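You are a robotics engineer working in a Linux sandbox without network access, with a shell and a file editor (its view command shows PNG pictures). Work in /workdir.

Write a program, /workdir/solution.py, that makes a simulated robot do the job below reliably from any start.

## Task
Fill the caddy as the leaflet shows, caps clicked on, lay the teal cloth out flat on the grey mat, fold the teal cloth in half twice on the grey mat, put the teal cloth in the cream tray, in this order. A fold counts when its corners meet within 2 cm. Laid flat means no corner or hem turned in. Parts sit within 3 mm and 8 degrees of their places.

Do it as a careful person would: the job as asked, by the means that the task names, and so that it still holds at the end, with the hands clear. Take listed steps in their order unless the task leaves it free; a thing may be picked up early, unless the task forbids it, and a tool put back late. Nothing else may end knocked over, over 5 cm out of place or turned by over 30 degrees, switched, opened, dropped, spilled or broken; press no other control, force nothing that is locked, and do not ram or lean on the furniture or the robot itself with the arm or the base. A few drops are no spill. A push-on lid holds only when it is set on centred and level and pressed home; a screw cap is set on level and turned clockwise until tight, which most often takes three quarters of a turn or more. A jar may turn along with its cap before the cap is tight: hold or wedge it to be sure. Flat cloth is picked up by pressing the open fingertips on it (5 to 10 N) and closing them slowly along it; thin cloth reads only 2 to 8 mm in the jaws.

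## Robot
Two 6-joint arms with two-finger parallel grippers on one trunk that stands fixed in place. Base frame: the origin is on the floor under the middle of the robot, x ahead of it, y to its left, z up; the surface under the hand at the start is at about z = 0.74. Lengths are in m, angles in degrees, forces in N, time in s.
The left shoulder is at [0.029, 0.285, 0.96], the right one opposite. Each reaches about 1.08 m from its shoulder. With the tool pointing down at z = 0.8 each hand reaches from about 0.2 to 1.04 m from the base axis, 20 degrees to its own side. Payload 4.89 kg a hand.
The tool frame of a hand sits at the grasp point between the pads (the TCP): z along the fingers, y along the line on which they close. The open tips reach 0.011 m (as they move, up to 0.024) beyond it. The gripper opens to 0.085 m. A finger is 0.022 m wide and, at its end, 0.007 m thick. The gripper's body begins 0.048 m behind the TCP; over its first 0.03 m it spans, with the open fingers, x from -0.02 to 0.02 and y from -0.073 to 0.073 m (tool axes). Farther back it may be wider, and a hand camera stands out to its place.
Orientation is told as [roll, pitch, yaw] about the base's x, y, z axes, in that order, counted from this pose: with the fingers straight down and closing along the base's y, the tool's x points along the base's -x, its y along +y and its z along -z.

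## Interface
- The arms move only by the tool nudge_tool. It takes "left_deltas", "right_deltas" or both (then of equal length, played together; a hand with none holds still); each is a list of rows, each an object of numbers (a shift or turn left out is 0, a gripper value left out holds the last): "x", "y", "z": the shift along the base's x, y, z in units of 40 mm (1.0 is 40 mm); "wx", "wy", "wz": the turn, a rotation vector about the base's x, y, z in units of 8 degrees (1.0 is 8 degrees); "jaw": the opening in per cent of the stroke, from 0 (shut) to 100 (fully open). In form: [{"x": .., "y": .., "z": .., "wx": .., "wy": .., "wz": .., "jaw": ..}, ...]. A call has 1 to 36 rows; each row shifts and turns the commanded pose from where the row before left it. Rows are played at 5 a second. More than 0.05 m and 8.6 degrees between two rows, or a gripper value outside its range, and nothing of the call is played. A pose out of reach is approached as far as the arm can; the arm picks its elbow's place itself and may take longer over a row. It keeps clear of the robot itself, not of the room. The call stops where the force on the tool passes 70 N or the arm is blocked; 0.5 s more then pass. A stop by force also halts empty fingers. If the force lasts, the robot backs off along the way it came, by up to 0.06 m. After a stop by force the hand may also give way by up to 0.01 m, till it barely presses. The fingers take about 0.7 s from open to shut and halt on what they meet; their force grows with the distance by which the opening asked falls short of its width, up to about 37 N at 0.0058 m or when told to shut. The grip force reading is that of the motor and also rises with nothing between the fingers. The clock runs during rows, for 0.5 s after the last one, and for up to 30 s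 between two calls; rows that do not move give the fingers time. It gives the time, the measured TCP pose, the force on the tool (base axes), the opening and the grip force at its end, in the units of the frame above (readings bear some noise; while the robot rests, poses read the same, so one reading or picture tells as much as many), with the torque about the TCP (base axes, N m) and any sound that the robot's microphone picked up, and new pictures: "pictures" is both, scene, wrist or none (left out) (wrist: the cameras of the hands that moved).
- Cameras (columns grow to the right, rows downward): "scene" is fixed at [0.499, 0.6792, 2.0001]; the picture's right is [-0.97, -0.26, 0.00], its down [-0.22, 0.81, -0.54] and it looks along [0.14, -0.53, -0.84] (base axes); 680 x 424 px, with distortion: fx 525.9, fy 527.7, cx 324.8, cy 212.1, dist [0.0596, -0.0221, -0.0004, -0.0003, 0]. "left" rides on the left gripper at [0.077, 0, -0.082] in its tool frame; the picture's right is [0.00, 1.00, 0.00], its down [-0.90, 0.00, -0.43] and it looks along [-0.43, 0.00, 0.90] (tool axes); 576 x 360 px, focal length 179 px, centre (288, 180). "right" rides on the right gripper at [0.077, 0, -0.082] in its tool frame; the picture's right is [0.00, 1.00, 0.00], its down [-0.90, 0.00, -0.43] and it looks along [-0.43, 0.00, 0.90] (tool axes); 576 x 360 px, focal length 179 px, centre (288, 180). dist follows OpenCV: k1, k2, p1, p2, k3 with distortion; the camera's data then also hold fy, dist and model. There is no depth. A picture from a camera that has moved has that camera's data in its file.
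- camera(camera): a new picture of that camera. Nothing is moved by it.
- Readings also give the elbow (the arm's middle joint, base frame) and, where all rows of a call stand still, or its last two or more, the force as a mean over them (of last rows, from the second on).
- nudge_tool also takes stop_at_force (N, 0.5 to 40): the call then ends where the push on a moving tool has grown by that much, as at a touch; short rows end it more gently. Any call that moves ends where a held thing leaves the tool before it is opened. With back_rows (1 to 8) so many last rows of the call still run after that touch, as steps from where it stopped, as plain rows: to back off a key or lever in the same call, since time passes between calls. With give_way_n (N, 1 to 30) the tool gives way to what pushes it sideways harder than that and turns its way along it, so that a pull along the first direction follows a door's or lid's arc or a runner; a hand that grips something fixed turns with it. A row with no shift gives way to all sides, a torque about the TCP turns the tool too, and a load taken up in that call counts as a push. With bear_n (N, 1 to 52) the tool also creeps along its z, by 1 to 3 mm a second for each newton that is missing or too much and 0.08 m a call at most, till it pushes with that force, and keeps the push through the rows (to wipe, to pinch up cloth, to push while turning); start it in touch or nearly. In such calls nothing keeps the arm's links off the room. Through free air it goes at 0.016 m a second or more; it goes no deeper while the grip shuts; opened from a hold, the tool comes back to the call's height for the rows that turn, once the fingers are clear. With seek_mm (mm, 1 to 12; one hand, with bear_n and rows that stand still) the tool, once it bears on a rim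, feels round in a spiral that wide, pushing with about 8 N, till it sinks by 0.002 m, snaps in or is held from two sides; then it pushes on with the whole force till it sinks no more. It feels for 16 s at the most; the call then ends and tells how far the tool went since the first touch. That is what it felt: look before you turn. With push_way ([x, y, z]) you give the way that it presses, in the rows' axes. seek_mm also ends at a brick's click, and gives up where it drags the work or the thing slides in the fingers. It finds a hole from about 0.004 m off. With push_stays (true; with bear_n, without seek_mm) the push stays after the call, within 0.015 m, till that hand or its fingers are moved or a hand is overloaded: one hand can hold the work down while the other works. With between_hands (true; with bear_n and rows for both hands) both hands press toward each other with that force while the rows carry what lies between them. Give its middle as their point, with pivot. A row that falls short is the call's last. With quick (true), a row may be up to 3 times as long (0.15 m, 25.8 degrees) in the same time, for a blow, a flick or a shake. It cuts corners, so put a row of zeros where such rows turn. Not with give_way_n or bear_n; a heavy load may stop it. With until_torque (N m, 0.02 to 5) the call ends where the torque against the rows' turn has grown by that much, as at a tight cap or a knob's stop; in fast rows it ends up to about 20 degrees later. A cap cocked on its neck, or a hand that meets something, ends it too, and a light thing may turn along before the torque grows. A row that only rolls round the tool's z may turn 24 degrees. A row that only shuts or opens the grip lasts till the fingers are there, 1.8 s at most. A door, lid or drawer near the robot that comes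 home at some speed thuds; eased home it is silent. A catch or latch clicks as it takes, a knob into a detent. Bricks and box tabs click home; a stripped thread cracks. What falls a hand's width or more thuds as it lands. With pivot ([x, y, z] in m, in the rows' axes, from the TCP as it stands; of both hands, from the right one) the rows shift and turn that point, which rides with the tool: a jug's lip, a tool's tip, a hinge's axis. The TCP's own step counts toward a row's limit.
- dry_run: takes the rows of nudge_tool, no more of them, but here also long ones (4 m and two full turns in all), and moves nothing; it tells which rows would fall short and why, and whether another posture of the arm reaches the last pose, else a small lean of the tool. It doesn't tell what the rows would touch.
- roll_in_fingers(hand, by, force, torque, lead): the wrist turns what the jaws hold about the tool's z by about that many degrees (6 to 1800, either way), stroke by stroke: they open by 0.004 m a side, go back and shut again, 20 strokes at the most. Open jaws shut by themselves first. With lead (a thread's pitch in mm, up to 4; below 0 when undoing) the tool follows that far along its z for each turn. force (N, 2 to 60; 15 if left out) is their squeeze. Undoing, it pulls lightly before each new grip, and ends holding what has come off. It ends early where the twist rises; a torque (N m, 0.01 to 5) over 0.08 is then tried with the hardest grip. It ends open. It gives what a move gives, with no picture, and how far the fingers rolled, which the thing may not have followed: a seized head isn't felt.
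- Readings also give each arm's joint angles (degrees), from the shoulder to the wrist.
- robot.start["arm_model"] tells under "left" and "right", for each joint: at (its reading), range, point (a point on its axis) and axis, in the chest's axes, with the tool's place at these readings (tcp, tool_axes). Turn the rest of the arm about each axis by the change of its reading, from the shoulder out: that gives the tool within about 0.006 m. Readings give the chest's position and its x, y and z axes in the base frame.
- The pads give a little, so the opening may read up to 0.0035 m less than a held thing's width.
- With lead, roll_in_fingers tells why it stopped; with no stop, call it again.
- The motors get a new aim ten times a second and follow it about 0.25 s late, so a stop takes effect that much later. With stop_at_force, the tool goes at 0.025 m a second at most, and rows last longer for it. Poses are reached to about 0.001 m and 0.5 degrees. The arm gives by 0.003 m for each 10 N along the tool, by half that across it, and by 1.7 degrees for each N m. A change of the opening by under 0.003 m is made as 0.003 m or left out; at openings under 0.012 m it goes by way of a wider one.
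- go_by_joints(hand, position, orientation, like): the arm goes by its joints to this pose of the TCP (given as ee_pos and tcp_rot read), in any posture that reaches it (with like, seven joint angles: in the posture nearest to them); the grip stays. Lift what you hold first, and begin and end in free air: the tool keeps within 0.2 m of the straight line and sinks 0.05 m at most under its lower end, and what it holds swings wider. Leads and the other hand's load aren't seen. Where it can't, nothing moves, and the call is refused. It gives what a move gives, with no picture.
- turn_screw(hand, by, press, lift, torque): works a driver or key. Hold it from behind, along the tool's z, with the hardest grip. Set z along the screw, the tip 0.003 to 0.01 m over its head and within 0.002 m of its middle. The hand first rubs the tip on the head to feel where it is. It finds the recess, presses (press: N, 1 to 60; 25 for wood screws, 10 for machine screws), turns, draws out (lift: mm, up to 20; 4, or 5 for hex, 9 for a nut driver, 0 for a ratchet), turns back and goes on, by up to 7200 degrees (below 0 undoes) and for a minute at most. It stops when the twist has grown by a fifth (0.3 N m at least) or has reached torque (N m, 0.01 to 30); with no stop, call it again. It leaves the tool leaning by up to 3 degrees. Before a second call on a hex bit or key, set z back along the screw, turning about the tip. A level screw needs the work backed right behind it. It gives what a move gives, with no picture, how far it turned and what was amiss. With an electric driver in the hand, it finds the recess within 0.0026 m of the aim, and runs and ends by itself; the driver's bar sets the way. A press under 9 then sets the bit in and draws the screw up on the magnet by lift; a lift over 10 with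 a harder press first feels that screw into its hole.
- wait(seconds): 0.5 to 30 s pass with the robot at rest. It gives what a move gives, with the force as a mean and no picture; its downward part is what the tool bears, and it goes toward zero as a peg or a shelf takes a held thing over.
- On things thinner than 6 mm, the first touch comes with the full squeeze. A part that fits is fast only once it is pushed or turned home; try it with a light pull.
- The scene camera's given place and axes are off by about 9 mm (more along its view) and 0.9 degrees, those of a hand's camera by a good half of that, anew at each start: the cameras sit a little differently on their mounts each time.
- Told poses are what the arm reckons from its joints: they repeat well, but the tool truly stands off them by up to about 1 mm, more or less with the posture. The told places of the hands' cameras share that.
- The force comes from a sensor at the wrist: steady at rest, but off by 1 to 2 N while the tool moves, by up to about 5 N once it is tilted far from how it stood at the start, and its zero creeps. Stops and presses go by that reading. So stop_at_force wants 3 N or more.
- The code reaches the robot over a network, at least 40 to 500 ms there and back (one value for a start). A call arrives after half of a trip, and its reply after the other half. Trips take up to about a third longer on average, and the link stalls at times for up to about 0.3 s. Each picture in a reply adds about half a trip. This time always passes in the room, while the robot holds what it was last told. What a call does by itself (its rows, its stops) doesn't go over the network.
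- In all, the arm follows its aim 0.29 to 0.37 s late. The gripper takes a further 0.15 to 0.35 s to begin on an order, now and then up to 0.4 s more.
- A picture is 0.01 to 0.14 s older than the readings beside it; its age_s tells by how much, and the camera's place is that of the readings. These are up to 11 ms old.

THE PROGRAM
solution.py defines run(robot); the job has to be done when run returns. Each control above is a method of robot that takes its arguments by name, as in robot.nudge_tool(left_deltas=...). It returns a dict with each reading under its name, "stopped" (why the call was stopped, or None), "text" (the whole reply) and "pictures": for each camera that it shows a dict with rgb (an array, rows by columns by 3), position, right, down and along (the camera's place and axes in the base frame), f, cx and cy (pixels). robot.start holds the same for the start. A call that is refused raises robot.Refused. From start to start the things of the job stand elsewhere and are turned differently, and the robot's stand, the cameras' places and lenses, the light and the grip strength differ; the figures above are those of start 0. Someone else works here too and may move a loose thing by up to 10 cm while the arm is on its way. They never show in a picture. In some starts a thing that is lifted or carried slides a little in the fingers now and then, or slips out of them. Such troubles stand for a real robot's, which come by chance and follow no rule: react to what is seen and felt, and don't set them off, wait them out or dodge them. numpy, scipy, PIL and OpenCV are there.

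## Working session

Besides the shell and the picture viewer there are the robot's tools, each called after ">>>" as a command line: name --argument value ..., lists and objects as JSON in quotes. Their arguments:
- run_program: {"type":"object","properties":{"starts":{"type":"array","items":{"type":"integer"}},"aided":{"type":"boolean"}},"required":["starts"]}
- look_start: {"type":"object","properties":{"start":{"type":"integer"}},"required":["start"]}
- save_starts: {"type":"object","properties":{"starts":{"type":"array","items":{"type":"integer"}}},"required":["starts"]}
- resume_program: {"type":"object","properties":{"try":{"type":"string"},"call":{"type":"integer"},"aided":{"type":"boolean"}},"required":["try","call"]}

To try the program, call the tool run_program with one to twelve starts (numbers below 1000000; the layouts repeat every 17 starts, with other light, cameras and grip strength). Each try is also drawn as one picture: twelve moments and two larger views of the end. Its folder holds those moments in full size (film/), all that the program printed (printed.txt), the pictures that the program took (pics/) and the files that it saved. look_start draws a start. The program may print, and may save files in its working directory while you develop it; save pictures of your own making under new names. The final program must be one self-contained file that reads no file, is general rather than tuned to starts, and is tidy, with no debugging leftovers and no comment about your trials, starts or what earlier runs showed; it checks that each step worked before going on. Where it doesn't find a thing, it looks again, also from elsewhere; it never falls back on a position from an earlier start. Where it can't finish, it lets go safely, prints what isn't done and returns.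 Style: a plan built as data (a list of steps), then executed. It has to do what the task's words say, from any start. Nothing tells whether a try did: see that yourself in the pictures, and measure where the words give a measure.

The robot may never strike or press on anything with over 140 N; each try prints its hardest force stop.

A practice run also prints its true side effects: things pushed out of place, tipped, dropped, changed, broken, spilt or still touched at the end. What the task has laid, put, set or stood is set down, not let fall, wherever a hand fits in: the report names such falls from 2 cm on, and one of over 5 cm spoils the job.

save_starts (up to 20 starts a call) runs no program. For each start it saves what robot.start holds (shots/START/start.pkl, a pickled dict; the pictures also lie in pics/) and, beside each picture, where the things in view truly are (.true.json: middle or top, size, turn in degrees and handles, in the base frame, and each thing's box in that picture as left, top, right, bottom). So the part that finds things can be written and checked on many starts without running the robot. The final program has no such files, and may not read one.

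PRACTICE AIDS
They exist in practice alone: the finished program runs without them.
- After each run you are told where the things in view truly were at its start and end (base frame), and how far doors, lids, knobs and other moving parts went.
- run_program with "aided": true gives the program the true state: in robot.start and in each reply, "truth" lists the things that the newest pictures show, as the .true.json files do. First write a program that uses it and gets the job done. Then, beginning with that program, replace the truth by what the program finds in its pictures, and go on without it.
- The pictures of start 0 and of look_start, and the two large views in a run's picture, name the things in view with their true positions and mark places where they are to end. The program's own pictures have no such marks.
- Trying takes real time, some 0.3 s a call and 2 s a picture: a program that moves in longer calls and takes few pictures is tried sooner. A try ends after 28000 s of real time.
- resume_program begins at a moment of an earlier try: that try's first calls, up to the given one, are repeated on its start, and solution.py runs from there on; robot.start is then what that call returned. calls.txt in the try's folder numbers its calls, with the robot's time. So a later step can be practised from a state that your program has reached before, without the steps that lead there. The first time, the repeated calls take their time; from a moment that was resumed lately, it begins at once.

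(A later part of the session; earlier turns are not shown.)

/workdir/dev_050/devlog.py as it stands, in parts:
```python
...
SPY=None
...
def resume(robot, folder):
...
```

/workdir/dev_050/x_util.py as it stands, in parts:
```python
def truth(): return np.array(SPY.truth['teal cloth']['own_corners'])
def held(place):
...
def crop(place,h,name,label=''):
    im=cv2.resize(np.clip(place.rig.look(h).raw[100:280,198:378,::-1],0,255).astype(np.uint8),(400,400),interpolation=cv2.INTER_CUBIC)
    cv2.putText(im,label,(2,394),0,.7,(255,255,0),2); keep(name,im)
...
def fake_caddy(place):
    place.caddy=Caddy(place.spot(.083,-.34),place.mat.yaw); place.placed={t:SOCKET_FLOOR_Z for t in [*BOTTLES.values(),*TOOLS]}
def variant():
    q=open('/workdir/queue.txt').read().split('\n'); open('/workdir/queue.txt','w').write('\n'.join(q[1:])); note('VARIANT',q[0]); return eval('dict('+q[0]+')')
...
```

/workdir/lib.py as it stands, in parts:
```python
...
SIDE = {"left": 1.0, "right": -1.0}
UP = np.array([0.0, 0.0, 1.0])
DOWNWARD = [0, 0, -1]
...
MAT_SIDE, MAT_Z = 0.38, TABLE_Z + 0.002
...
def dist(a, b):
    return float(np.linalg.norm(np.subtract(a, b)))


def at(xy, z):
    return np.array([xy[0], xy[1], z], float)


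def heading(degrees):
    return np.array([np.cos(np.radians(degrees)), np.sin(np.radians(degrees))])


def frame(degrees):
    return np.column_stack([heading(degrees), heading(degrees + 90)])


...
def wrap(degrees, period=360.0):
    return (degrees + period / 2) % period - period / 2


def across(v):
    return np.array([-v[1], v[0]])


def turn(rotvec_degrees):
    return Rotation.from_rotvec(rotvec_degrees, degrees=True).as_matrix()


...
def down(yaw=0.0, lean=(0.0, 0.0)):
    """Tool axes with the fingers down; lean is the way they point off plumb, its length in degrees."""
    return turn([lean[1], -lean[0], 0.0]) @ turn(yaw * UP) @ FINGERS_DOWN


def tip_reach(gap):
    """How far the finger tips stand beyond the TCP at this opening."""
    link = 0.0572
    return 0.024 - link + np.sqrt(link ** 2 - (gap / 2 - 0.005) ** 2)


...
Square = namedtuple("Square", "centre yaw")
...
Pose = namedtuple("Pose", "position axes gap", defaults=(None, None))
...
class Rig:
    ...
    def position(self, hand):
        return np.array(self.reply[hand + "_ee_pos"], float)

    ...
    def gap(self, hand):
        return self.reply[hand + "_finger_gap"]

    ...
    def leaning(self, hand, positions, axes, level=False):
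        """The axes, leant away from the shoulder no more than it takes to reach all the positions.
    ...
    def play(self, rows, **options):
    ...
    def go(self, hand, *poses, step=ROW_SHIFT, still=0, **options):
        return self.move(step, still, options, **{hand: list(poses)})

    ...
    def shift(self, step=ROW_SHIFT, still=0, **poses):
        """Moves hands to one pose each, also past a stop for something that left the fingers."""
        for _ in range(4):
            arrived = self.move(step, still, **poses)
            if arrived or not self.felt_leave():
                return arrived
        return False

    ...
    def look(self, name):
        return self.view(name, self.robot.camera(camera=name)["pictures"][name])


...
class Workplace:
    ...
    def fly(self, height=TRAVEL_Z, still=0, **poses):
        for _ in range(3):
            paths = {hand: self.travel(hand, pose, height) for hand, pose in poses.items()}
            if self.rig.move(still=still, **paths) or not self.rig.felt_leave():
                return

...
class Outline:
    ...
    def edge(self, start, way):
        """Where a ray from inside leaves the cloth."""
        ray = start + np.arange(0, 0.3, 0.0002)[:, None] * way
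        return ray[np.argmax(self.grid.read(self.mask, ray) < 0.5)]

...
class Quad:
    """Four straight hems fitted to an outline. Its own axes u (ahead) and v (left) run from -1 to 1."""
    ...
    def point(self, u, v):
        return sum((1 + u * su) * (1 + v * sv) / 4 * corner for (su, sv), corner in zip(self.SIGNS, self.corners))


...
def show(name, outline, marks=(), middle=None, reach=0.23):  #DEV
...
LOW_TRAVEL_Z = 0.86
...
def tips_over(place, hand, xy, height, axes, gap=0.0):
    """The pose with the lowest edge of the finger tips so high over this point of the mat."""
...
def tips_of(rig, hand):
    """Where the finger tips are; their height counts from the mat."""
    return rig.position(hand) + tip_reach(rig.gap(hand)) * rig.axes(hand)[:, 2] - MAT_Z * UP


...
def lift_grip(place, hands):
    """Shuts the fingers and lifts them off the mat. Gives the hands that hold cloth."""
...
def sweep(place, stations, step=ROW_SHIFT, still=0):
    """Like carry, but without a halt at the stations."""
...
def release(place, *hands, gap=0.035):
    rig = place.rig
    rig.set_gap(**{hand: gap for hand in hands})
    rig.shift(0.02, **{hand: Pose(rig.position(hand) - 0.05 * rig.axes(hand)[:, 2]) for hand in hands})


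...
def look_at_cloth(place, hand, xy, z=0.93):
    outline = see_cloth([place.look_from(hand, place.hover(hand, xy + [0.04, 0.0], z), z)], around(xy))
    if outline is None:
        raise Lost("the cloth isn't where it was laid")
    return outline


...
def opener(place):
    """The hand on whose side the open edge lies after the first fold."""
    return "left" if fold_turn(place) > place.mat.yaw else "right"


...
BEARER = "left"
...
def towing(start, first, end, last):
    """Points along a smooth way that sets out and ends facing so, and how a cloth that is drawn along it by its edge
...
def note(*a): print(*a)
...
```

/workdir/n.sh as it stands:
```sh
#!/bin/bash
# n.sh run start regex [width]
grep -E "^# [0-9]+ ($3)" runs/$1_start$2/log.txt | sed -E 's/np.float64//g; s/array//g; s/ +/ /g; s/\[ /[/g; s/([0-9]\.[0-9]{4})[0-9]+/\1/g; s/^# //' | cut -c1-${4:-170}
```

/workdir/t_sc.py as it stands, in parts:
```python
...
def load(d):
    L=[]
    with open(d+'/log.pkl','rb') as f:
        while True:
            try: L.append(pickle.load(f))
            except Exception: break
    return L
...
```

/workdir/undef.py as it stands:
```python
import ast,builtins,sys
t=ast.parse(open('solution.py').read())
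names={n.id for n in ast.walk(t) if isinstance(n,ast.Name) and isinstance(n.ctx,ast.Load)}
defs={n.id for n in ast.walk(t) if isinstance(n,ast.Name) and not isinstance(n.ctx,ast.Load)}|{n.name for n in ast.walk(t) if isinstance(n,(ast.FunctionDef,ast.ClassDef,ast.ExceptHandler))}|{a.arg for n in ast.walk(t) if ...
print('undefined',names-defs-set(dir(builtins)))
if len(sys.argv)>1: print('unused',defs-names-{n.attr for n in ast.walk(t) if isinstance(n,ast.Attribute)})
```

```bash
cd /workdir && cat > dev/x_j1.py <<'E'
def scoop2(place,hand,edge,out,level,v):
    rig=place.rig; travel=v.get('tr',36)/1000; gap=travel+.004; force=v.get('f',8)
    def tool(opening):
        tilt=v['tilt'] if 'tilt' in v else np.degrees(np.arcsin(v.get('drop',3)/1000/(opening+.007)))
        return turn(at(across(out),0)*tilt)@level
    def pose(opening,height):
        axes=tool(opening); closing=axes[:,1]*np.sign(axes[:2,1]@out)
        pad=at(edge+(opening-travel-v.get('back',0)/1000*(1-opening/gap))*out,MAT_Z+height+0.007*abs(axes[2,1])+0.011*abs(axes[2,0]))
        return Pose(pad-closing*opening/2-tip_reach(opening)*axes[:,2],axes)
    place.fly(LOW_TRAVEL_Z,**{hand:pose(gap,.035)._replace(gap=gap)})
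    rig.shift(0.015,2,**{hand:pose(gap,.006)})
    rig.play({hand:[{}]*5},bear_n=force,push_way=DOWNWARD)
    height,path=rig.position(hand)[2]-pose(gap,0.0).position[2],[]
    for opening in np.arange(gap-0.004,0.0155,-0.004):
        path+=[pose(opening+0.002,height),Pose(None,None,opening)]
    rig.go(hand,*path,pose(0.012,height),bear_n=force,push_way=DOWNWARD)
    h2=rig.position(hand)[2]-pose(rig.gap(hand),0.0).position[2]
    crop(place,hand,'sc',f'{1000*height:.1f} {1000*h2:.1f}')
    ok=bool(lift_grip(place,[hand])); crop(place,hand,'sc',f'{1000*rig.gap(hand):.1f}')
    print('h %.1f %.1f gap %.1f'%(1000*height,1000*h2,1000*rig.gap(hand)))
    return ok
def say(place,tag,angle,order,look=True):
    if look: place.rig.look('scene')
    c=truth()[order]; loc=(c[:,:2]-c[:,:2].mean(0))@frame(angle)
    s=f'{tag:5}'+' | '.join(f'{1000*a:3.0f} {1000*b:3.0f} {1000*(z-MAT_Z):2.0f}' for (a,b),z in zip(loc,c[:,2]))+f' s{1000*max(dist(a,b) for a in c for b in c):.0f}'
    note('LAY',s); print(s)
def trial(place,v):
    rig=place.rig; rig.look('scene'); t=SPY.truth['cream tray_top']; tray=Square(np.array(t['top'][:2]),wrap(t['turn'] if 'turn' in t else t['yaw'],90))
    inside=lambda left: tray.centre+frame(tray.yaw)@[-0.005,left]
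    axes=rig.leaning(BEARER,[at(inside(left)-[0.012,0],MAT_Z+0.08) for left in (-0.2,0.05)],down(tray.yaw),True)
    level=lambda angle: turn((angle-90-tray.yaw)*UP)@axes
    tool=lambda angle: turn(at(heading(angle+90),0)*v.get('tt',2))@level(angle)
    outline=look_at_cloth(place,BEARER,np.array(SPY.truth['teal cloth']['centre'][:2])); quad=Quad(outline,place.mat.yaw); out=heading(quad.yaw)
    order=np.argsort(truth()[:,2]); say(place,'mat',quad.yaw,order,False)
    if not scoop2(place,BEARER,outline.edge(quad.point(0,v.get('v',0)*SIDE[opener(place)]),out),out,level(quad.yaw),v): return
    say(place,'pin',quad.yaw,order,False)
    stations=[]; way=towing(tips_of(rig,BEARER)[:2],quad.yaw,inside(0.055),tray.yaw+90)
    for xy,angle in way:
        left=(xy-tray.centre)@heading(tray.yaw+90)
        height=np.interp(left,[-0.2,-0.14,-0.06,0.05],v.get('hs',[0.035,0.06,0.05,0.014]))
        stations.append({BEARER:tips_over(place,BEARER,xy,height,tool(angle))})
    for first in range(0,len(stations),10):
        sweep(place,stations[first:first+10],still=1)
        if first==0: say(place,'tow',way[9][1],order)
        if v.get('short'): return
    release(place,BEARER,gap=0.04)
    o=look_at_cloth(place,BEARER,tray.centre-[0.06,0],0.97); show('tray',o); say(place,'tray',Quad(o,tray.yaw+90).yaw,order,False)
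def run(robot):
    global CLOTHLOG
    CLOTHLOG=False
    v=variant(); place=resume(robot,'055_start%d'%v['s']); fake_caddy(place)
    trial(place,v)
E
./mk.sh dev/x_util.py dev/x_j1.py; python3 undef.py; python3 - <<'E'
import pickle
f=open('/workdir/runs/055_start100/log.pkl','rb')
while True:
    e=pickle.load(f)
    t=[t for t in e[2].get('truth',[]) if t['name']=='cream tray' and 'top' in t]
    if t: print(t); break
E
cat > queue.txt <<'E'
s=100,tilt=2
s=100,drop=3
s=100,drop=4.5
s=100,drop=3,tr=28
E
```

```text
undefined set()
[{'name': 'cream tray', 'top': [0.846, 0.427, 0.744], 'size': [0.2, 0.2], 'yaw': -86.0}]
```

>>> resume_program --try "runs/055_start100" --call 197 --aided true

```text
start 100: the program ran to its end; ended at 378 s after 21 calls; force stops 0; side effects: sc alcohol on the floor; picture: runs/056_start100/film.png
truly, at the start (base frame, m): screen spray bottle middle [0.516, -0.259, 0.782], turned 153.0 degrees; alcohol bottle middle [0.475, -0.084, 0.777], turned 68.0 degrees; lens polish bottle middle [0.594, -0.261, 0.773], turned -44.0 degrees; swab tube middle [0.649, -0.192, 0.767], turned 93.0 degrees; air blower middle [0.717, -0.451, 0.781], turned -179.0 degrees; lens brush middle [0.558, -0.411, 0.775], turned -10.0 degrees; cleaning putty pot middle [0.575, -0.472, 0.761], turned 35.0 degrees; blue bottle cap middle [0.665, -0.3, 0.75], turned 0.0 degrees; red bottle cap middle [0.572, -0.205, 0.75], turned -3.0 degrees; green bottle cap middle [0.584, -0.162, 0.75], turned -105.0 degrees; teal cloth middle [0.571, 0.354, 0.757], its own corners [[0.522, 0.441, 0.771], [0.562, 0.385, 0.741], [0.692, 0.29, 0.747], [0.561, 0.446, 0.745]], 28% lying open; grey mat top [0.683, 0.065, 0.742], turned -90.0 degrees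; cream tray top [0.846, 0.427, 0.744], turned -86.0 degrees; cleaning caddy middle [0.766, -0.275, 0.75], turned -90.0 degrees; cream tray middle [0.846, 0.427, 0.751], turned -86.0 degrees
truly, at the end (base frame, m): screen spray bottle middle [0.516, -0.259, 0.782], turned 153.0 degrees; alcohol bottle middle [0.329, -0.094, 0.015], turned 90.0 degrees; lens polish bottle middle [0.594, -0.261, 0.773], turned -44.0 degrees; swab tube middle [0.649, -0.192, 0.767], turned 93.0 degrees; air blower middle [0.717, -0.451, 0.781], turned -179.0 degrees; lens brush middle [0.558, -0.411, 0.775], turned -10.0 degrees; cleaning putty pot middle [0.575, -0.472, 0.761], turned 35.0 degrees; blue bottle cap middle [0.665, -0.3, 0.75], turned 0.0 degrees; red bottle cap middle [0.572, -0.205, 0.75], turned -3.0 degrees; green bottle cap middle [0.584, -0.162, 0.75], turned -105.0 degrees; teal cloth middle [0.833, 0.428, 0.75], its own corners [[0.904, 0.365, 0.754], [0.891, 0.346, 0.748], [0.899, 0.347, 0.746], [0.891, 0.358, 0.745]], 26% lying open; grey mat top [0.683, 0.065, 0.742], turned -90.0 degrees; cream tray top [0.846, 0.427, 0.744], turned -86.0 degrees; cream tray middle [0.846, 0.427, 0.751], turned -86.0 degrees; cleaning caddy middle [0.766, -0.275, 0.75], turned -90.0 degrees
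mat   10   3  1 |  -2  -7  1 |  -5   2  3 |  -3   3  8 s16
h 0.9 2.3 gap 3.5
pin    9   3  1 |  -3  -7  1 |  -7   2  3 |   0   2  9 s16
tow    7   3  1 |  -6  -6  1 |  -8   4  3 |   7  -2  9 s17
tray   4   6  3 |  -7  -3  4 |  -8   5  6 |  12  -7 12 s24
real 169
```

>>> resume_program --try "runs/055_start100" --call 197 --aided true

```text
start 100: the program ran to its end; ended at 378 s after 21 calls; force stops 0; side effects: sc alcohol on the floor; picture: runs/057_start100/film.png
truly, at the start (base frame, m): screen spray bottle middle [0.516, -0.259, 0.782], turned 153.0 degrees; alcohol bottle middle [0.475, -0.084, 0.777], turned 68.0 degrees; lens polish bottle middle [0.594, -0.261, 0.773], turned -44.0 degrees; swab tube middle [0.649, -0.192, 0.767], turned 93.0 degrees; air blower middle [0.717, -0.451, 0.781], turned -179.0 degrees; lens brush middle [0.558, -0.411, 0.775], turned -10.0 degrees; cleaning putty pot middle [0.575, -0.472, 0.761], turned 35.0 degrees; blue bottle cap middle [0.665, -0.3, 0.75], turned 0.0 degrees; red bottle cap middle [0.572, -0.205, 0.75], turned -3.0 degrees; green bottle cap middle [0.584, -0.162, 0.75], turned -105.0 degrees; teal cloth middle [0.571, 0.354, 0.757], its own corners [[0.522, 0.441, 0.771], [0.562, 0.385, 0.741], [0.692, 0.29, 0.747], [0.561, 0.446, 0.745]], 28% lying open; grey mat top [0.683, 0.065, 0.742], turned -90.0 degrees; cream tray top [0.846, 0.427, 0.744], turned -86.0 degrees; cleaning caddy middle [0.766, -0.275, 0.75], turned -90.0 degrees; cream tray middle [0.846, 0.427, 0.751], turned -86.0 degrees
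truly, at the end (base frame, m): screen spray bottle middle [0.516, -0.259, 0.782], turned 153.0 degrees; alcohol bottle middle [0.329, -0.094, 0.015], turned 90.0 degrees; lens polish bottle middle [0.594, -0.261, 0.773], turned -44.0 degrees; swab tube middle [0.649, -0.192, 0.767], turned 93.0 degrees; air blower middle [0.717, -0.451, 0.781], turned -179.0 degrees; lens brush middle [0.558, -0.411, 0.775], turned -10.0 degrees; cleaning putty pot middle [0.575, -0.472, 0.761], turned 35.0 degrees; blue bottle cap middle [0.665, -0.3, 0.75], turned 0.0 degrees; red bottle cap middle [0.572, -0.205, 0.75], turned -3.0 degrees; green bottle cap middle [0.584, -0.162, 0.75], turned -105.0 degrees; teal cloth middle [0.839, 0.426, 0.75], its own corners [[0.912, 0.372, 0.753], [0.909, 0.356, 0.749], [0.918, 0.357, 0.745], [0.906, 0.359, 0.746]], 26% lying open; grey mat top [0.683, 0.065, 0.742], turned -90.0 degrees; cream tray top [0.846, 0.427, 0.744], turned -86.0 degrees; cream tray middle [0.846, 0.427, 0.751], turned -86.0 degrees; cleaning caddy middle [0.766, -0.275, 0.75], turned -90.0 degrees
mat   10   3  1 |  -2  -7  1 |  -5   2  3 |  -3   3  8 s16
h -0.2 -0.2 gap 3.3
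pin    9   4  1 |  -5  -7  1 |  -8   2  3 |   4   1 10 s17
tow    2   3  1 |  -5  -7  1 |  -6   3  4 |   9   1 10 s18
tray  -2   5  4 |  -4  -7  3 |  -5   2  7 |  11  -1 11 s18
real 159
```

>>> resume_program --try "runs/055_start100" --call 197 --aided true

```text
start 100: the program ran to its end; ended at 376 s after 21 calls; force stops 0; side effects: sc alcohol on the floor; picture: runs/058_start100/film.png
truly, at the start (base frame, m): screen spray bottle middle [0.516, -0.259, 0.782], turned 153.0 degrees; alcohol bottle middle [0.475, -0.084, 0.777], turned 68.0 degrees; lens polish bottle middle [0.594, -0.261, 0.773], turned -44.0 degrees; swab tube middle [0.649, -0.192, 0.767], turned 93.0 degrees; air blower middle [0.717, -0.451, 0.781], turned -179.0 degrees; lens brush middle [0.558, -0.411, 0.775], turned -10.0 degrees; cleaning putty pot middle [0.575, -0.472, 0.761], turned 35.0 degrees; blue bottle cap middle [0.665, -0.3, 0.75], turned 0.0 degrees; red bottle cap middle [0.572, -0.205, 0.75], turned -3.0 degrees; green bottle cap middle [0.584, -0.162, 0.75], turned -105.0 degrees; teal cloth middle [0.571, 0.354, 0.757], its own corners [[0.522, 0.441, 0.771], [0.562, 0.385, 0.741], [0.692, 0.29, 0.747], [0.561, 0.446, 0.745]], 28% lying open; grey mat top [0.683, 0.065, 0.742], turned -90.0 degrees; cream tray top [0.846, 0.427, 0.744], turned -86.0 degrees; cleaning caddy middle [0.766, -0.275, 0.75], turned -90.0 degrees; cream tray middle [0.846, 0.427, 0.751], turned -86.0 degrees
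truly, at the end (base frame, m): screen spray bottle middle [0.516, -0.259, 0.782], turned 153.0 degrees; alcohol bottle middle [0.329, -0.094, 0.015], turned 90.0 degrees; lens polish bottle middle [0.594, -0.261, 0.773], turned -44.0 degrees; swab tube middle [0.649, -0.192, 0.767], turned 93.0 degrees; air blower middle [0.717, -0.451, 0.781], turned -179.0 degrees; lens brush middle [0.558, -0.411, 0.775], turned -10.0 degrees; cleaning putty pot middle [0.575, -0.472, 0.761], turned 35.0 degrees; blue bottle cap middle [0.665, -0.3, 0.75], turned 0.0 degrees; red bottle cap middle [0.572, -0.205, 0.75], turned -3.0 degrees; green bottle cap middle [0.584, -0.162, 0.75], turned -105.0 degrees; teal cloth middle [0.846, 0.433, 0.749], its own corners [[0.927, 0.381, 0.753], [0.92, 0.364, 0.747], [0.927, 0.366, 0.745], [0.917, 0.379, 0.745]], 27% lying open; grey mat top [0.683, 0.065, 0.742], turned -90.0 degrees; cream tray top [0.846, 0.427, 0.744], turned -86.0 degrees; cream tray middle [0.846, 0.427, 0.751], turned -86.0 degrees; cleaning caddy middle [0.766, -0.275, 0.75], turned -90.0 degrees
mat   10   3  1 |  -2  -7  1 |  -5   2  3 |  -3   3  8 s16
h -1.1 -0.4 gap 5.9
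pin    9   3  1 |  -4  -7  1 |  -7   2  3 |   1   2  8 s16
tow    6   5  1 |  -6  -6  1 |  -9   4  3 |   9  -3  8 s20
tray   7   5  3 |  -7  -4  3 |  -8   4  5 |   8  -5 11 s19
real 145
```

>>> resume_program --try "runs/055_start100" --call 197 --aided true

```text
start 100: the program ran to its end; ended at 380 s after 21 calls; force stops 0; side effects: sc alcohol on the floor; picture: runs/059_start100/film.png
truly, at the start (base frame, m): screen spray bottle middle [0.516, -0.259, 0.782], turned 153.0 degrees; alcohol bottle middle [0.475, -0.084, 0.777], turned 68.0 degrees; lens polish bottle middle [0.594, -0.261, 0.773], turned -44.0 degrees; swab tube middle [0.649, -0.192, 0.767], turned 93.0 degrees; air blower middle [0.717, -0.451, 0.781], turned -179.0 degrees; lens brush middle [0.558, -0.411, 0.775], turned -10.0 degrees; cleaning putty pot middle [0.575, -0.472, 0.761], turned 35.0 degrees; blue bottle cap middle [0.665, -0.3, 0.75], turned 0.0 degrees; red bottle cap middle [0.572, -0.205, 0.75], turned -3.0 degrees; green bottle cap middle [0.584, -0.162, 0.75], turned -105.0 degrees; teal cloth middle [0.571, 0.354, 0.757], its own corners [[0.522, 0.441, 0.771], [0.562, 0.385, 0.741], [0.692, 0.29, 0.747], [0.561, 0.446, 0.745]], 28% lying open; grey mat top [0.683, 0.065, 0.742], turned -90.0 degrees; cream tray top [0.846, 0.427, 0.744], turned -86.0 degrees; cleaning caddy middle [0.766, -0.275, 0.75], turned -90.0 degrees; cream tray middle [0.846, 0.427, 0.751], turned -86.0 degrees
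truly, at the end (base frame, m): screen spray bottle middle [0.516, -0.259, 0.782], turned 153.0 degrees; alcohol bottle middle [0.329, -0.094, 0.015], turned 90.0 degrees; lens polish bottle middle [0.594, -0.261, 0.773], turned -44.0 degrees; swab tube middle [0.649, -0.192, 0.767], turned 93.0 degrees; air blower middle [0.717, -0.451, 0.781], turned -179.0 degrees; lens brush middle [0.558, -0.411, 0.775], turned -10.0 degrees; cleaning putty pot middle [0.575, -0.472, 0.761], turned 35.0 degrees; blue bottle cap middle [0.665, -0.3, 0.75], turned 0.0 degrees; red bottle cap middle [0.572, -0.205, 0.75], turned -3.0 degrees; green bottle cap middle [0.584, -0.162, 0.75], turned -105.0 degrees; teal cloth middle [0.835, 0.415, 0.749], its own corners [[0.903, 0.351, 0.753], [0.901, 0.338, 0.747], [0.908, 0.339, 0.745], [0.9, 0.354, 0.745]], 27% lying open; grey mat top [0.683, 0.065, 0.742], turned -90.0 degrees; cream tray top [0.846, 0.427, 0.744], turned -86.0 degrees; cream tray middle [0.846, 0.427, 0.751], turned -86.0 degrees; cleaning caddy middle [0.766, -0.275, 0.75], turned -90.0 degrees
mat   10   3  1 |  -2  -7  1 |  -5   2  3 |  -3   3  8 s16
h -0.2 -0.3 gap 2.0
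pin   10   3  1 |  -3  -8  1 |  -7   1  3 |  -1   3 10 s17
tow    9   3  1 |  -4  -7  1 |  -8   3  3 |   3   2 10 s16
tray   8   3  3 |  -6  -5  3 |  -8   2  5 |   5   0 11 s17
real 164
```

```bash
cd /workdir; cat multi.py | head -5; python3 multi.py 56 59 sc,tray 300; cat > queue.txt <<'E'
s=100,drop=3,tr=22
s=100,drop=3,tr=28,back=4
s=96,drop=3,tr=28
s=96,drop=3,tr=22
E
```

```text
import sys,glob,cv2,numpy as np
a,b,pat,sz=int(sys.argv[1]),int(sys.argv[2]),sys.argv[3],int(sys.argv[4]); rows=[]
for n in range(a,b+1):
    d=glob.glob(f"/workdir/runs/{n:03d}_*")[0]
    fs=sorted(f for p in pat.split(",") for f in glob.glob(d+"/[0-9][0-9][0-9][0-9]_"+p+".png")); ims=[]
```

View /workdir/v/a.png

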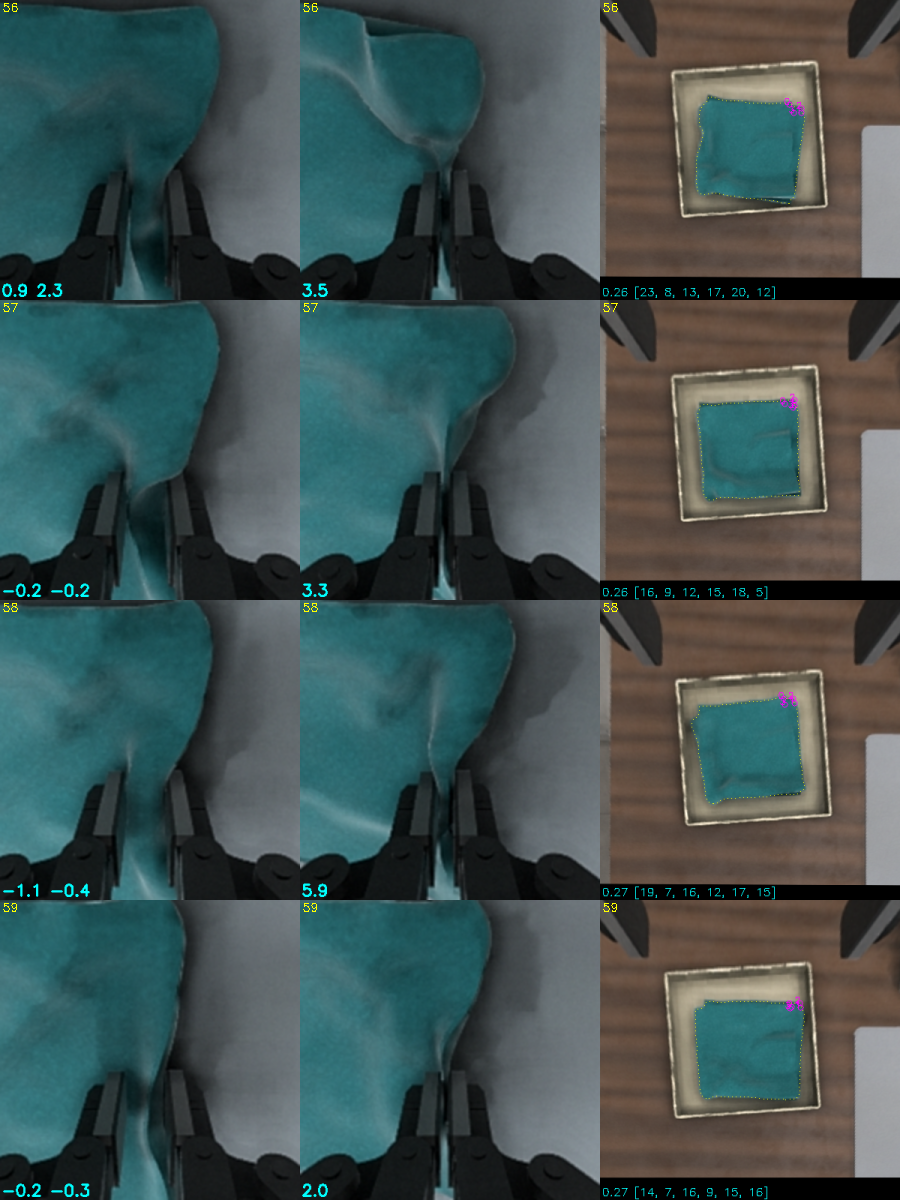

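>>> resume_program --try "runs/055_start100" --call 197 --aided true

```text
start 100: the program ran to its end; ended at 374 s after 21 calls; force stops 0; side effects: sc alcohol on the floor; picture: runs/060_start100/film.png
truly, at the start (base frame, m): screen spray bottle middle [0.516, -0.259, 0.782], turned 153.0 degrees; alcohol bottle middle [0.475, -0.084, 0.777], turned 68.0 degrees; lens polish bottle middle [0.594, -0.261, 0.773], turned -44.0 degrees; swab tube middle [0.649, -0.192, 0.767], turned 93.0 degrees; air blower middle [0.717, -0.451, 0.781], turned -179.0 degrees; lens brush middle [0.558, -0.411, 0.775], turned -10.0 degrees; cleaning putty pot middle [0.575, -0.472, 0.761], turned 35.0 degrees; blue bottle cap middle [0.665, -0.3, 0.75], turned 0.0 degrees; red bottle cap middle [0.572, -0.205, 0.75], turned -3.0 degrees; green bottle cap middle [0.584, -0.162, 0.75], turned -105.0 degrees; teal cloth middle [0.571, 0.354, 0.757], its own corners [[0.522, 0.441, 0.771], [0.562, 0.385, 0.741], [0.692, 0.29, 0.747], [0.561, 0.446, 0.745]], 28% lying open; grey mat top [0.683, 0.065, 0.742], turned -90.0 degrees; cream tray top [0.846, 0.427, 0.744], turned -86.0 degrees; cleaning caddy middle [0.766, -0.275, 0.75], turned -90.0 degrees; cream tray middle [0.846, 0.427, 0.751], turned -86.0 degrees
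truly, at the end (base frame, m): screen spray bottle middle [0.516, -0.259, 0.782], turned 153.0 degrees; alcohol bottle middle [0.329, -0.094, 0.015], turned 90.0 degrees; lens polish bottle middle [0.594, -0.261, 0.773], turned -44.0 degrees; swab tube middle [0.649, -0.192, 0.767], turned 93.0 degrees; air blower middle [0.717, -0.451, 0.781], turned -179.0 degrees; lens brush middle [0.558, -0.411, 0.775], turned -10.0 degrees; cleaning putty pot middle [0.575, -0.472, 0.761], turned 35.0 degrees; blue bottle cap middle [0.665, -0.3, 0.75], turned 0.0 degrees; red bottle cap middle [0.572, -0.205, 0.75], turned -3.0 degrees; green bottle cap middle [0.584, -0.162, 0.75], turned -105.0 degrees; teal cloth middle [0.835, 0.414, 0.749], its own corners [[0.903, 0.349, 0.753], [0.899, 0.336, 0.747], [0.906, 0.337, 0.745], [0.899, 0.351, 0.745]], 27% lying open; grey mat top [0.683, 0.065, 0.742], turned -90.0 degrees; cream tray top [0.846, 0.427, 0.744], turned -86.0 degrees; cream tray middle [0.846, 0.427, 0.751], turned -86.0 degrees; cleaning caddy middle [0.766, -0.275, 0.75], turned -90.0 degrees
mat   10   3  1 |  -2  -7  1 |  -5   2  3 |  -3   3  8 s16
h -0.2 -0.1 gap 2.0
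pin    9   3  1 |  -3  -7  1 |  -7   2  3 |   0   2  9 s16
tow    8   3  1 |  -4  -6  1 |  -7   2  3 |   3   2  9 s16
tray   8   3  3 |  -6  -4  3 |  -7   3  5 |   6  -1 11 s16
real 136
```

>>> resume_program --try "runs/055_start100" --call 197 --aided true

```text
start 100: the program ran to its end; ended at 380 s after 21 calls; force stops 0; side effects: sc alcohol on the floor; picture: runs/061_start100/film.png
truly, at the start (base frame, m): screen spray bottle middle [0.516, -0.259, 0.782], turned 153.0 degrees; alcohol bottle middle [0.475, -0.084, 0.777], turned 68.0 degrees; lens polish bottle middle [0.594, -0.261, 0.773], turned -44.0 degrees; swab tube middle [0.649, -0.192, 0.767], turned 93.0 degrees; air blower middle [0.717, -0.451, 0.781], turned -179.0 degrees; lens brush middle [0.558, -0.411, 0.775], turned -10.0 degrees; cleaning putty pot middle [0.575, -0.472, 0.761], turned 35.0 degrees; blue bottle cap middle [0.665, -0.3, 0.75], turned 0.0 degrees; red bottle cap middle [0.572, -0.205, 0.75], turned -3.0 degrees; green bottle cap middle [0.584, -0.162, 0.75], turned -105.0 degrees; teal cloth middle [0.571, 0.354, 0.757], its own corners [[0.522, 0.441, 0.771], [0.562, 0.385, 0.741], [0.692, 0.29, 0.747], [0.561, 0.446, 0.745]], 28% lying open; grey mat top [0.683, 0.065, 0.742], turned -90.0 degrees; cream tray top [0.846, 0.427, 0.744], turned -86.0 degrees; cleaning caddy middle [0.766, -0.275, 0.75], turned -90.0 degrees; cream tray middle [0.846, 0.427, 0.751], turned -86.0 degrees
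truly, at the end (base frame, m): screen spray bottle middle [0.516, -0.259, 0.782], turned 153.0 degrees; alcohol bottle middle [0.329, -0.094, 0.015], turned 90.0 degrees; lens polish bottle middle [0.594, -0.261, 0.773], turned -44.0 degrees; swab tube middle [0.649, -0.192, 0.767], turned 93.0 degrees; air blower middle [0.717, -0.451, 0.781], turned -179.0 degrees; lens brush middle [0.558, -0.411, 0.775], turned -10.0 degrees; cleaning putty pot middle [0.575, -0.472, 0.761], turned 35.0 degrees; blue bottle cap middle [0.665, -0.3, 0.75], turned 0.0 degrees; red bottle cap middle [0.572, -0.205, 0.75], turned -3.0 degrees; green bottle cap middle [0.584, -0.162, 0.75], turned -105.0 degrees; teal cloth middle [0.834, 0.414, 0.749], its own corners [[0.904, 0.35, 0.753], [0.896, 0.334, 0.747], [0.905, 0.335, 0.745], [0.898, 0.353, 0.745]], 27% lying open; grey mat top [0.683, 0.065, 0.742], turned -90.0 degrees; cream tray top [0.846, 0.427, 0.744], turned -86.0 degrees; cream tray middle [0.846, 0.427, 0.751], turned -86.0 degrees; cleaning caddy middle [0.766, -0.275, 0.75], turned -90.0 degrees
mat   10   3  1 |  -2  -7  1 |  -5   2  3 |  -3   3  8 s16
h -0.3 -0.2 gap 2.0
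pin   15   2  1 |  -4  -7  1 |  -7   2  2 |  -3   3  9 s22
tow   12   1  1 |  -6  -6  1 |  -9   4  2 |   4   1  9 s21
tray  10   3  3 |  -8  -5  3 |  -9   4  5 |   7  -3 11 s19
real 137
```

>>> resume_program --try "runs/055_start96" --call 272 --aided true

```text
start 96: the program ran to its end; ended at 561 s after 21 calls; force stops 0; side effects: none; picture: runs/062_start96/film.png
truly, at the start (base frame, m): screen spray bottle middle [0.7, -0.586, 0.782], turned -35.0 degrees; alcohol bottle middle [0.651, -0.313, 0.777], turned 171.0 degrees; lens polish bottle middle [0.716, -0.273, 0.773], turned -83.0 degrees; swab tube middle [0.742, -0.363, 0.767], turned -75.0 degrees; air blower middle [0.689, -0.46, 0.781], turned -130.0 degrees; lens brush middle [0.581, -0.341, 0.775], turned -168.0 degrees; cleaning putty pot middle [0.6, -0.249, 0.761], turned -60.0 degrees; blue bottle cap middle [0.681, -0.382, 0.75], turned 131.0 degrees; red bottle cap middle [0.637, -0.562, 0.75], turned -72.0 degrees; green bottle cap middle [0.745, -0.528, 0.75], turned 98.0 degrees; teal cloth middle [0.676, 0.227, 0.757], its own corners [[0.62, 0.321, 0.756], [0.665, 0.268, 0.741], [0.751, 0.184, 0.741], [0.668, 0.302, 0.758]], 26% lying open; grey mat top [0.783, -0.035, 0.742], turned -90.0 degrees; cream tray top [0.943, 0.332, 0.744], turned -80.0 degrees; cleaning caddy middle [0.866, -0.375, 0.75], turned -90.0 degrees; cream tray middle [0.943, 0.332, 0.751], turned -80.0 degrees
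truly, at the end (base frame, m): screen spray bottle middle [0.7, -0.586, 0.782], turned -35.0 degrees; alcohol bottle middle [0.651, -0.313, 0.777], turned 171.0 degrees; lens polish bottle middle [0.716, -0.273, 0.773], turned -83.0 degrees; swab tube middle [0.742, -0.363, 0.767], turned -75.0 degrees; air blower middle [0.689, -0.46, 0.781], turned -130.0 degrees; lens brush middle [0.581, -0.341, 0.775], turned -168.0 degrees; cleaning putty pot middle [0.6, -0.249, 0.761], turned -60.0 degrees; blue bottle cap middle [0.681, -0.382, 0.75], turned 131.0 degrees; red bottle cap middle [0.637, -0.562, 0.75], turned -72.0 degrees; green bottle cap middle [0.745, -0.528, 0.75], turned 98.0 degrees; teal cloth middle [0.936, 0.318, 0.749], its own corners [[0.885, 0.239, 0.745], [0.869, 0.236, 0.745], [0.859, 0.26, 0.749], [0.881, 0.249, 0.745]], 28% lying open; grey mat top [0.783, -0.035, 0.742], turned -90.0 degrees; cream tray top [0.943, 0.332, 0.744], turned -80.0 degrees; cream tray middle [0.943, 0.332, 0.751], turned -80.0 degrees; cleaning caddy middle [0.866, -0.375, 0.75], turned -90.0 degrees
mat   -6   7  1 |   9  -4  1 |  -4  -9  2 |   1   6  7 s18
h 0.3 0.4 gap 1.9
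pin   -8   5  1 |   4  -8  1 |  -9 -11  2 |  12  14  5 s33
tow   -9   6  1 |   3  -7  1 |  -8 -12  2 |  14  13  3 s33
tray -10   5  3 |   2  -8  3 |  -8 -11  3 |  15  13  7 s34
real 167
```

>>> resume_program --try "runs/055_start96" --call 272 --aided true

```text
start 96: the program ran to its end; ended at 559 s after 21 calls; force stops 0; side effects: none; picture: runs/063_start96/film.png
truly, at the start (base frame, m): screen spray bottle middle [0.7, -0.586, 0.782], turned -35.0 degrees; alcohol bottle middle [0.651, -0.313, 0.777], turned 171.0 degrees; lens polish bottle middle [0.716, -0.273, 0.773], turned -83.0 degrees; swab tube middle [0.742, -0.363, 0.767], turned -75.0 degrees; air blower middle [0.689, -0.46, 0.781], turned -130.0 degrees; lens brush middle [0.581, -0.341, 0.775], turned -168.0 degrees; cleaning putty pot middle [0.6, -0.249, 0.761], turned -60.0 degrees; blue bottle cap middle [0.681, -0.382, 0.75], turned 131.0 degrees; red bottle cap middle [0.637, -0.562, 0.75], turned -72.0 degrees; green bottle cap middle [0.745, -0.528, 0.75], turned 98.0 degrees; teal cloth middle [0.676, 0.227, 0.757], its own corners [[0.62, 0.321, 0.756], [0.665, 0.268, 0.741], [0.751, 0.184, 0.741], [0.668, 0.302, 0.758]], 26% lying open; grey mat top [0.783, -0.035, 0.742], turned -90.0 degrees; cream tray top [0.943, 0.332, 0.744], turned -80.0 degrees; cleaning caddy middle [0.866, -0.375, 0.75], turned -90.0 degrees; cream tray middle [0.943, 0.332, 0.751], turned -80.0 degrees
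truly, at the end (base frame, m): screen spray bottle middle [0.7, -0.586, 0.782], turned -35.0 degrees; alcohol bottle middle [0.651, -0.313, 0.777], turned 171.0 degrees; lens polish bottle middle [0.716, -0.273, 0.773], turned -83.0 degrees; swab tube middle [0.742, -0.363, 0.767], turned -75.0 degrees; air blower middle [0.689, -0.46, 0.781], turned -130.0 degrees; lens brush middle [0.581, -0.341, 0.775], turned -168.0 degrees; cleaning putty pot middle [0.6, -0.249, 0.761], turned -60.0 degrees; blue bottle cap middle [0.681, -0.382, 0.75], turned 131.0 degrees; red bottle cap middle [0.637, -0.562, 0.75], turned -72.0 degrees; green bottle cap middle [0.745, -0.528, 0.75], turned 98.0 degrees; teal cloth middle [0.937, 0.317, 0.749], its own corners [[0.889, 0.236, 0.746], [0.873, 0.232, 0.745], [0.865, 0.256, 0.749], [0.883, 0.247, 0.745]], 28% lying open; grey mat top [0.783, -0.035, 0.742], turned -90.0 degrees; cream tray top [0.943, 0.332, 0.744], turned -80.0 degrees; cream tray middle [0.943, 0.332, 0.751], turned -80.0 degrees; cleaning caddy middle [0.866, -0.375, 0.75], turned -90.0 degrees
mat   -6   7  1 |   9  -4  1 |  -4  -9  2 |   1   6  7 s18
h 0.5 0.5 gap 1.9
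pin   -7   7  1 |   7  -5  1 |  -6  -9  2 |   6   7  7 s21
tow   -8   7  1 |   5  -5  1 |  -7 -11  2 |  10   9  6 s26
tray -10   6  3 |   3  -6  3 |  -8 -10  4 |  15  10  7 s31
real 164
```

```bash
cd /workdir && python3 multi.py 60 63 sc,tray 300; ./n.sh 063 96 . 200 | head -3; grep -v "^#" runs/063_start96/log.txt | cut -c1-200 | sed -n 4,12p
```

```text
0 VARIANT s=96,drop=3,tr=22
0 Square(centre=([0.7829, -0.0347]), yaw=(0.0448)) (([-0.2346, -0.6101]), ([0.4602, 0.58 ])) [([0.0012, -0.0062, -0.0017, 0.0778, -0.2776, -0.3271]), ([0.004 , -0.0014, 0.0066, 0.0166, -0.1454, -0.228
4 LAY mat -6 7 1 | 9 -4 1 | -4 -9 2 | 1 6 7 s18
4  camer look_from<look_at_cloth left 
5 530.3 nudge fly<scoop2  L [0.8339, -0.026, 0.8047] [-5.5, -10.2, -89.9] F[0.3, 0.2, 1.6] g0.0264 0.1 
6 532.2 nudge shift<scoop2  L [0.8329, -0.026, 0.7745] [-5.5, -10.2, -89.8] F[0.1, -0.18, 1.21] g0.0264 0.8 
7 534.0 nudge scoop2<trial  L [0.8327, -0.026, 0.7692] [-5.5, -10.2, -89.8] F[-0.18, -0.14, 2.84] g0.0264 1.1 
8 536.6 nudge scoop2<trial  L [0.8303, -0.0264, 0.7696] [-8.2, -9.6, -88.8] F[5.6, 1.0, 7.8] g0.0187 1.6 
9  camer crop<scoop2 left 
10 538.6 nudge set_gap<lift_grip  L [0.829, -0.0268, 0.7693] [-8.9, -9.8, -89.2] F[3.67, 0.45, 6.55] g0.0019 33.2 
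11 540.2 nudge shift<lift_grip  L [0.8273, -0.0269, 0.7807] [-8.9, -9.8, -89.2] F[0.6, 0.32, 0.44] g0.0019 33.5 
12  camer crop<scoop2 left 
```

View /workdir/v/a.png

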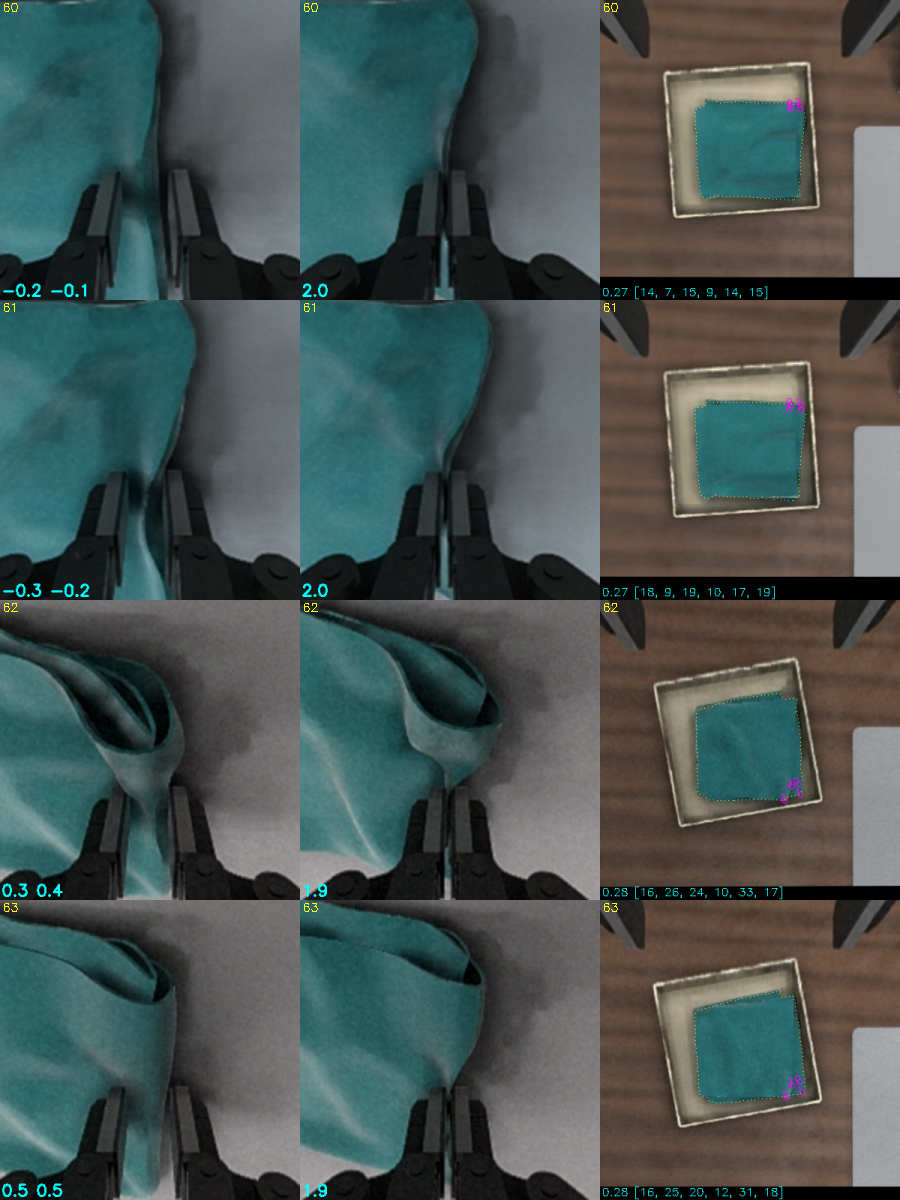

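```bash
cd /workdir && cat > queue.txt <<'E'
s=96,drop=3,tr=24,v=0.65
s=96,drop=3,tr=24,v=0.35
s=100,drop=3,tr=24,v=0.65
E
```

```text
(no output)
```

>>> resume_program --try "runs/055_start96" --call 272 --aided true

```text
start 96: the program ran to its end; ended at 559 s after 21 calls; force stops 0; side effects: none; picture: runs/064_start96/film.png
truly, at the start (base frame, m): screen spray bottle middle [0.7, -0.586, 0.782], turned -35.0 degrees; alcohol bottle middle [0.651, -0.313, 0.777], turned 171.0 degrees; lens polish bottle middle [0.716, -0.273, 0.773], turned -83.0 degrees; swab tube middle [0.742, -0.363, 0.767], turned -75.0 degrees; air blower middle [0.689, -0.46, 0.781], turned -130.0 degrees; lens brush middle [0.581, -0.341, 0.775], turned -168.0 degrees; cleaning putty pot middle [0.6, -0.249, 0.761], turned -60.0 degrees; blue bottle cap middle [0.681, -0.382, 0.75], turned 131.0 degrees; red bottle cap middle [0.637, -0.562, 0.75], turned -72.0 degrees; green bottle cap middle [0.745, -0.528, 0.75], turned 98.0 degrees; teal cloth middle [0.676, 0.227, 0.757], its own corners [[0.62, 0.321, 0.756], [0.665, 0.268, 0.741], [0.751, 0.184, 0.741], [0.668, 0.302, 0.758]], 26% lying open; grey mat top [0.783, -0.035, 0.742], turned -90.0 degrees; cream tray top [0.943, 0.332, 0.744], turned -80.0 degrees; cleaning caddy middle [0.866, -0.375, 0.75], turned -90.0 degrees; cream tray middle [0.943, 0.332, 0.751], turned -80.0 degrees
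truly, at the end (base frame, m): screen spray bottle middle [0.7, -0.586, 0.782], turned -35.0 degrees; alcohol bottle middle [0.651, -0.313, 0.777], turned 171.0 degrees; lens polish bottle middle [0.716, -0.273, 0.773], turned -83.0 degrees; swab tube middle [0.742, -0.363, 0.767], turned -75.0 degrees; air blower middle [0.689, -0.46, 0.781], turned -130.0 degrees; lens brush middle [0.581, -0.341, 0.775], turned -168.0 degrees; cleaning putty pot middle [0.6, -0.249, 0.761], turned -60.0 degrees; blue bottle cap middle [0.681, -0.382, 0.75], turned 131.0 degrees; red bottle cap middle [0.637, -0.562, 0.75], turned -72.0 degrees; green bottle cap middle [0.745, -0.528, 0.75], turned 98.0 degrees; teal cloth middle [0.964, 0.319, 0.75], its own corners [[0.891, 0.262, 0.746], [0.873, 0.269, 0.745], [0.875, 0.273, 0.749], [0.893, 0.269, 0.745]], 27% lying open; grey mat top [0.783, -0.035, 0.742], turned -90.0 degrees; cream tray top [0.943, 0.332, 0.744], turned -80.0 degrees; cream tray middle [0.943, 0.332, 0.751], turned -80.0 degrees; cleaning caddy middle [0.866, -0.375, 0.75], turned -90.0 degrees
mat   -6   7  1 |   9  -4  1 |  -4  -9  2 |   1   6  7 s18
h 1.0 0.5 gap 5.5
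pin   -3   8  1 |   4  -7  1 |  -6  -8  2 |   4   7  7 s19
tow   -2   9  1 |   2  -8  1 |  -6  -7  2 |   6   6  6 s18
tray  -1  10  3 |   3 -10  3 |  -4  -9  4 |   3   9  7 s20
real 167
```

>>> resume_program --try "runs/055_start96" --call 272 --aided true

```text
start 96: the program ran to its end; ended at 560 s after 21 calls; force stops 0; side effects: none; picture: runs/065_start96/film.png
truly, at the start (base frame, m): screen spray bottle middle [0.7, -0.586, 0.782], turned -35.0 degrees; alcohol bottle middle [0.651, -0.313, 0.777], turned 171.0 degrees; lens polish bottle middle [0.716, -0.273, 0.773], turned -83.0 degrees; swab tube middle [0.742, -0.363, 0.767], turned -75.0 degrees; air blower middle [0.689, -0.46, 0.781], turned -130.0 degrees; lens brush middle [0.581, -0.341, 0.775], turned -168.0 degrees; cleaning putty pot middle [0.6, -0.249, 0.761], turned -60.0 degrees; blue bottle cap middle [0.681, -0.382, 0.75], turned 131.0 degrees; red bottle cap middle [0.637, -0.562, 0.75], turned -72.0 degrees; green bottle cap middle [0.745, -0.528, 0.75], turned 98.0 degrees; teal cloth middle [0.676, 0.227, 0.757], its own corners [[0.62, 0.321, 0.756], [0.665, 0.268, 0.741], [0.751, 0.184, 0.741], [0.668, 0.302, 0.758]], 26% lying open; grey mat top [0.783, -0.035, 0.742], turned -90.0 degrees; cream tray top [0.943, 0.332, 0.744], turned -80.0 degrees; cleaning caddy middle [0.866, -0.375, 0.75], turned -90.0 degrees; cream tray middle [0.943, 0.332, 0.751], turned -80.0 degrees
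truly, at the end (base frame, m): screen spray bottle middle [0.7, -0.586, 0.782], turned -35.0 degrees; alcohol bottle middle [0.651, -0.313, 0.777], turned 171.0 degrees; lens polish bottle middle [0.716, -0.273, 0.773], turned -83.0 degrees; swab tube middle [0.742, -0.363, 0.767], turned -75.0 degrees; air blower middle [0.689, -0.46, 0.781], turned -130.0 degrees; lens brush middle [0.581, -0.341, 0.775], turned -168.0 degrees; cleaning putty pot middle [0.6, -0.249, 0.761], turned -60.0 degrees; blue bottle cap middle [0.681, -0.382, 0.75], turned 131.0 degrees; red bottle cap middle [0.637, -0.562, 0.75], turned -72.0 degrees; green bottle cap middle [0.745, -0.528, 0.75], turned 98.0 degrees; teal cloth middle [0.951, 0.317, 0.749], its own corners [[0.89, 0.245, 0.745], [0.873, 0.245, 0.745], [0.868, 0.268, 0.749], [0.888, 0.256, 0.745]], 28% lying open; grey mat top [0.783, -0.035, 0.742], turned -90.0 degrees; cream tray top [0.943, 0.332, 0.744], turned -80.0 degrees; cream tray middle [0.943, 0.332, 0.751], turned -80.0 degrees; cleaning caddy middle [0.866, -0.375, 0.75], turned -90.0 degrees
mat   -6   7  1 |   9  -4  1 |  -4  -9  2 |   1   6  7 s18
h 0.5 0.2 gap 1.9
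pin   -4   7  1 |   6  -7  1 |  -5  -8  2 |   4   8  9 s20
tow   -6   7  1 |   4  -8  1 |  -6  -9  2 |   9   9  6 s24
tray  -9   6  3 |   3  -8  3 |  -8 -10  3 |  14  12  7 s32
real 183
```

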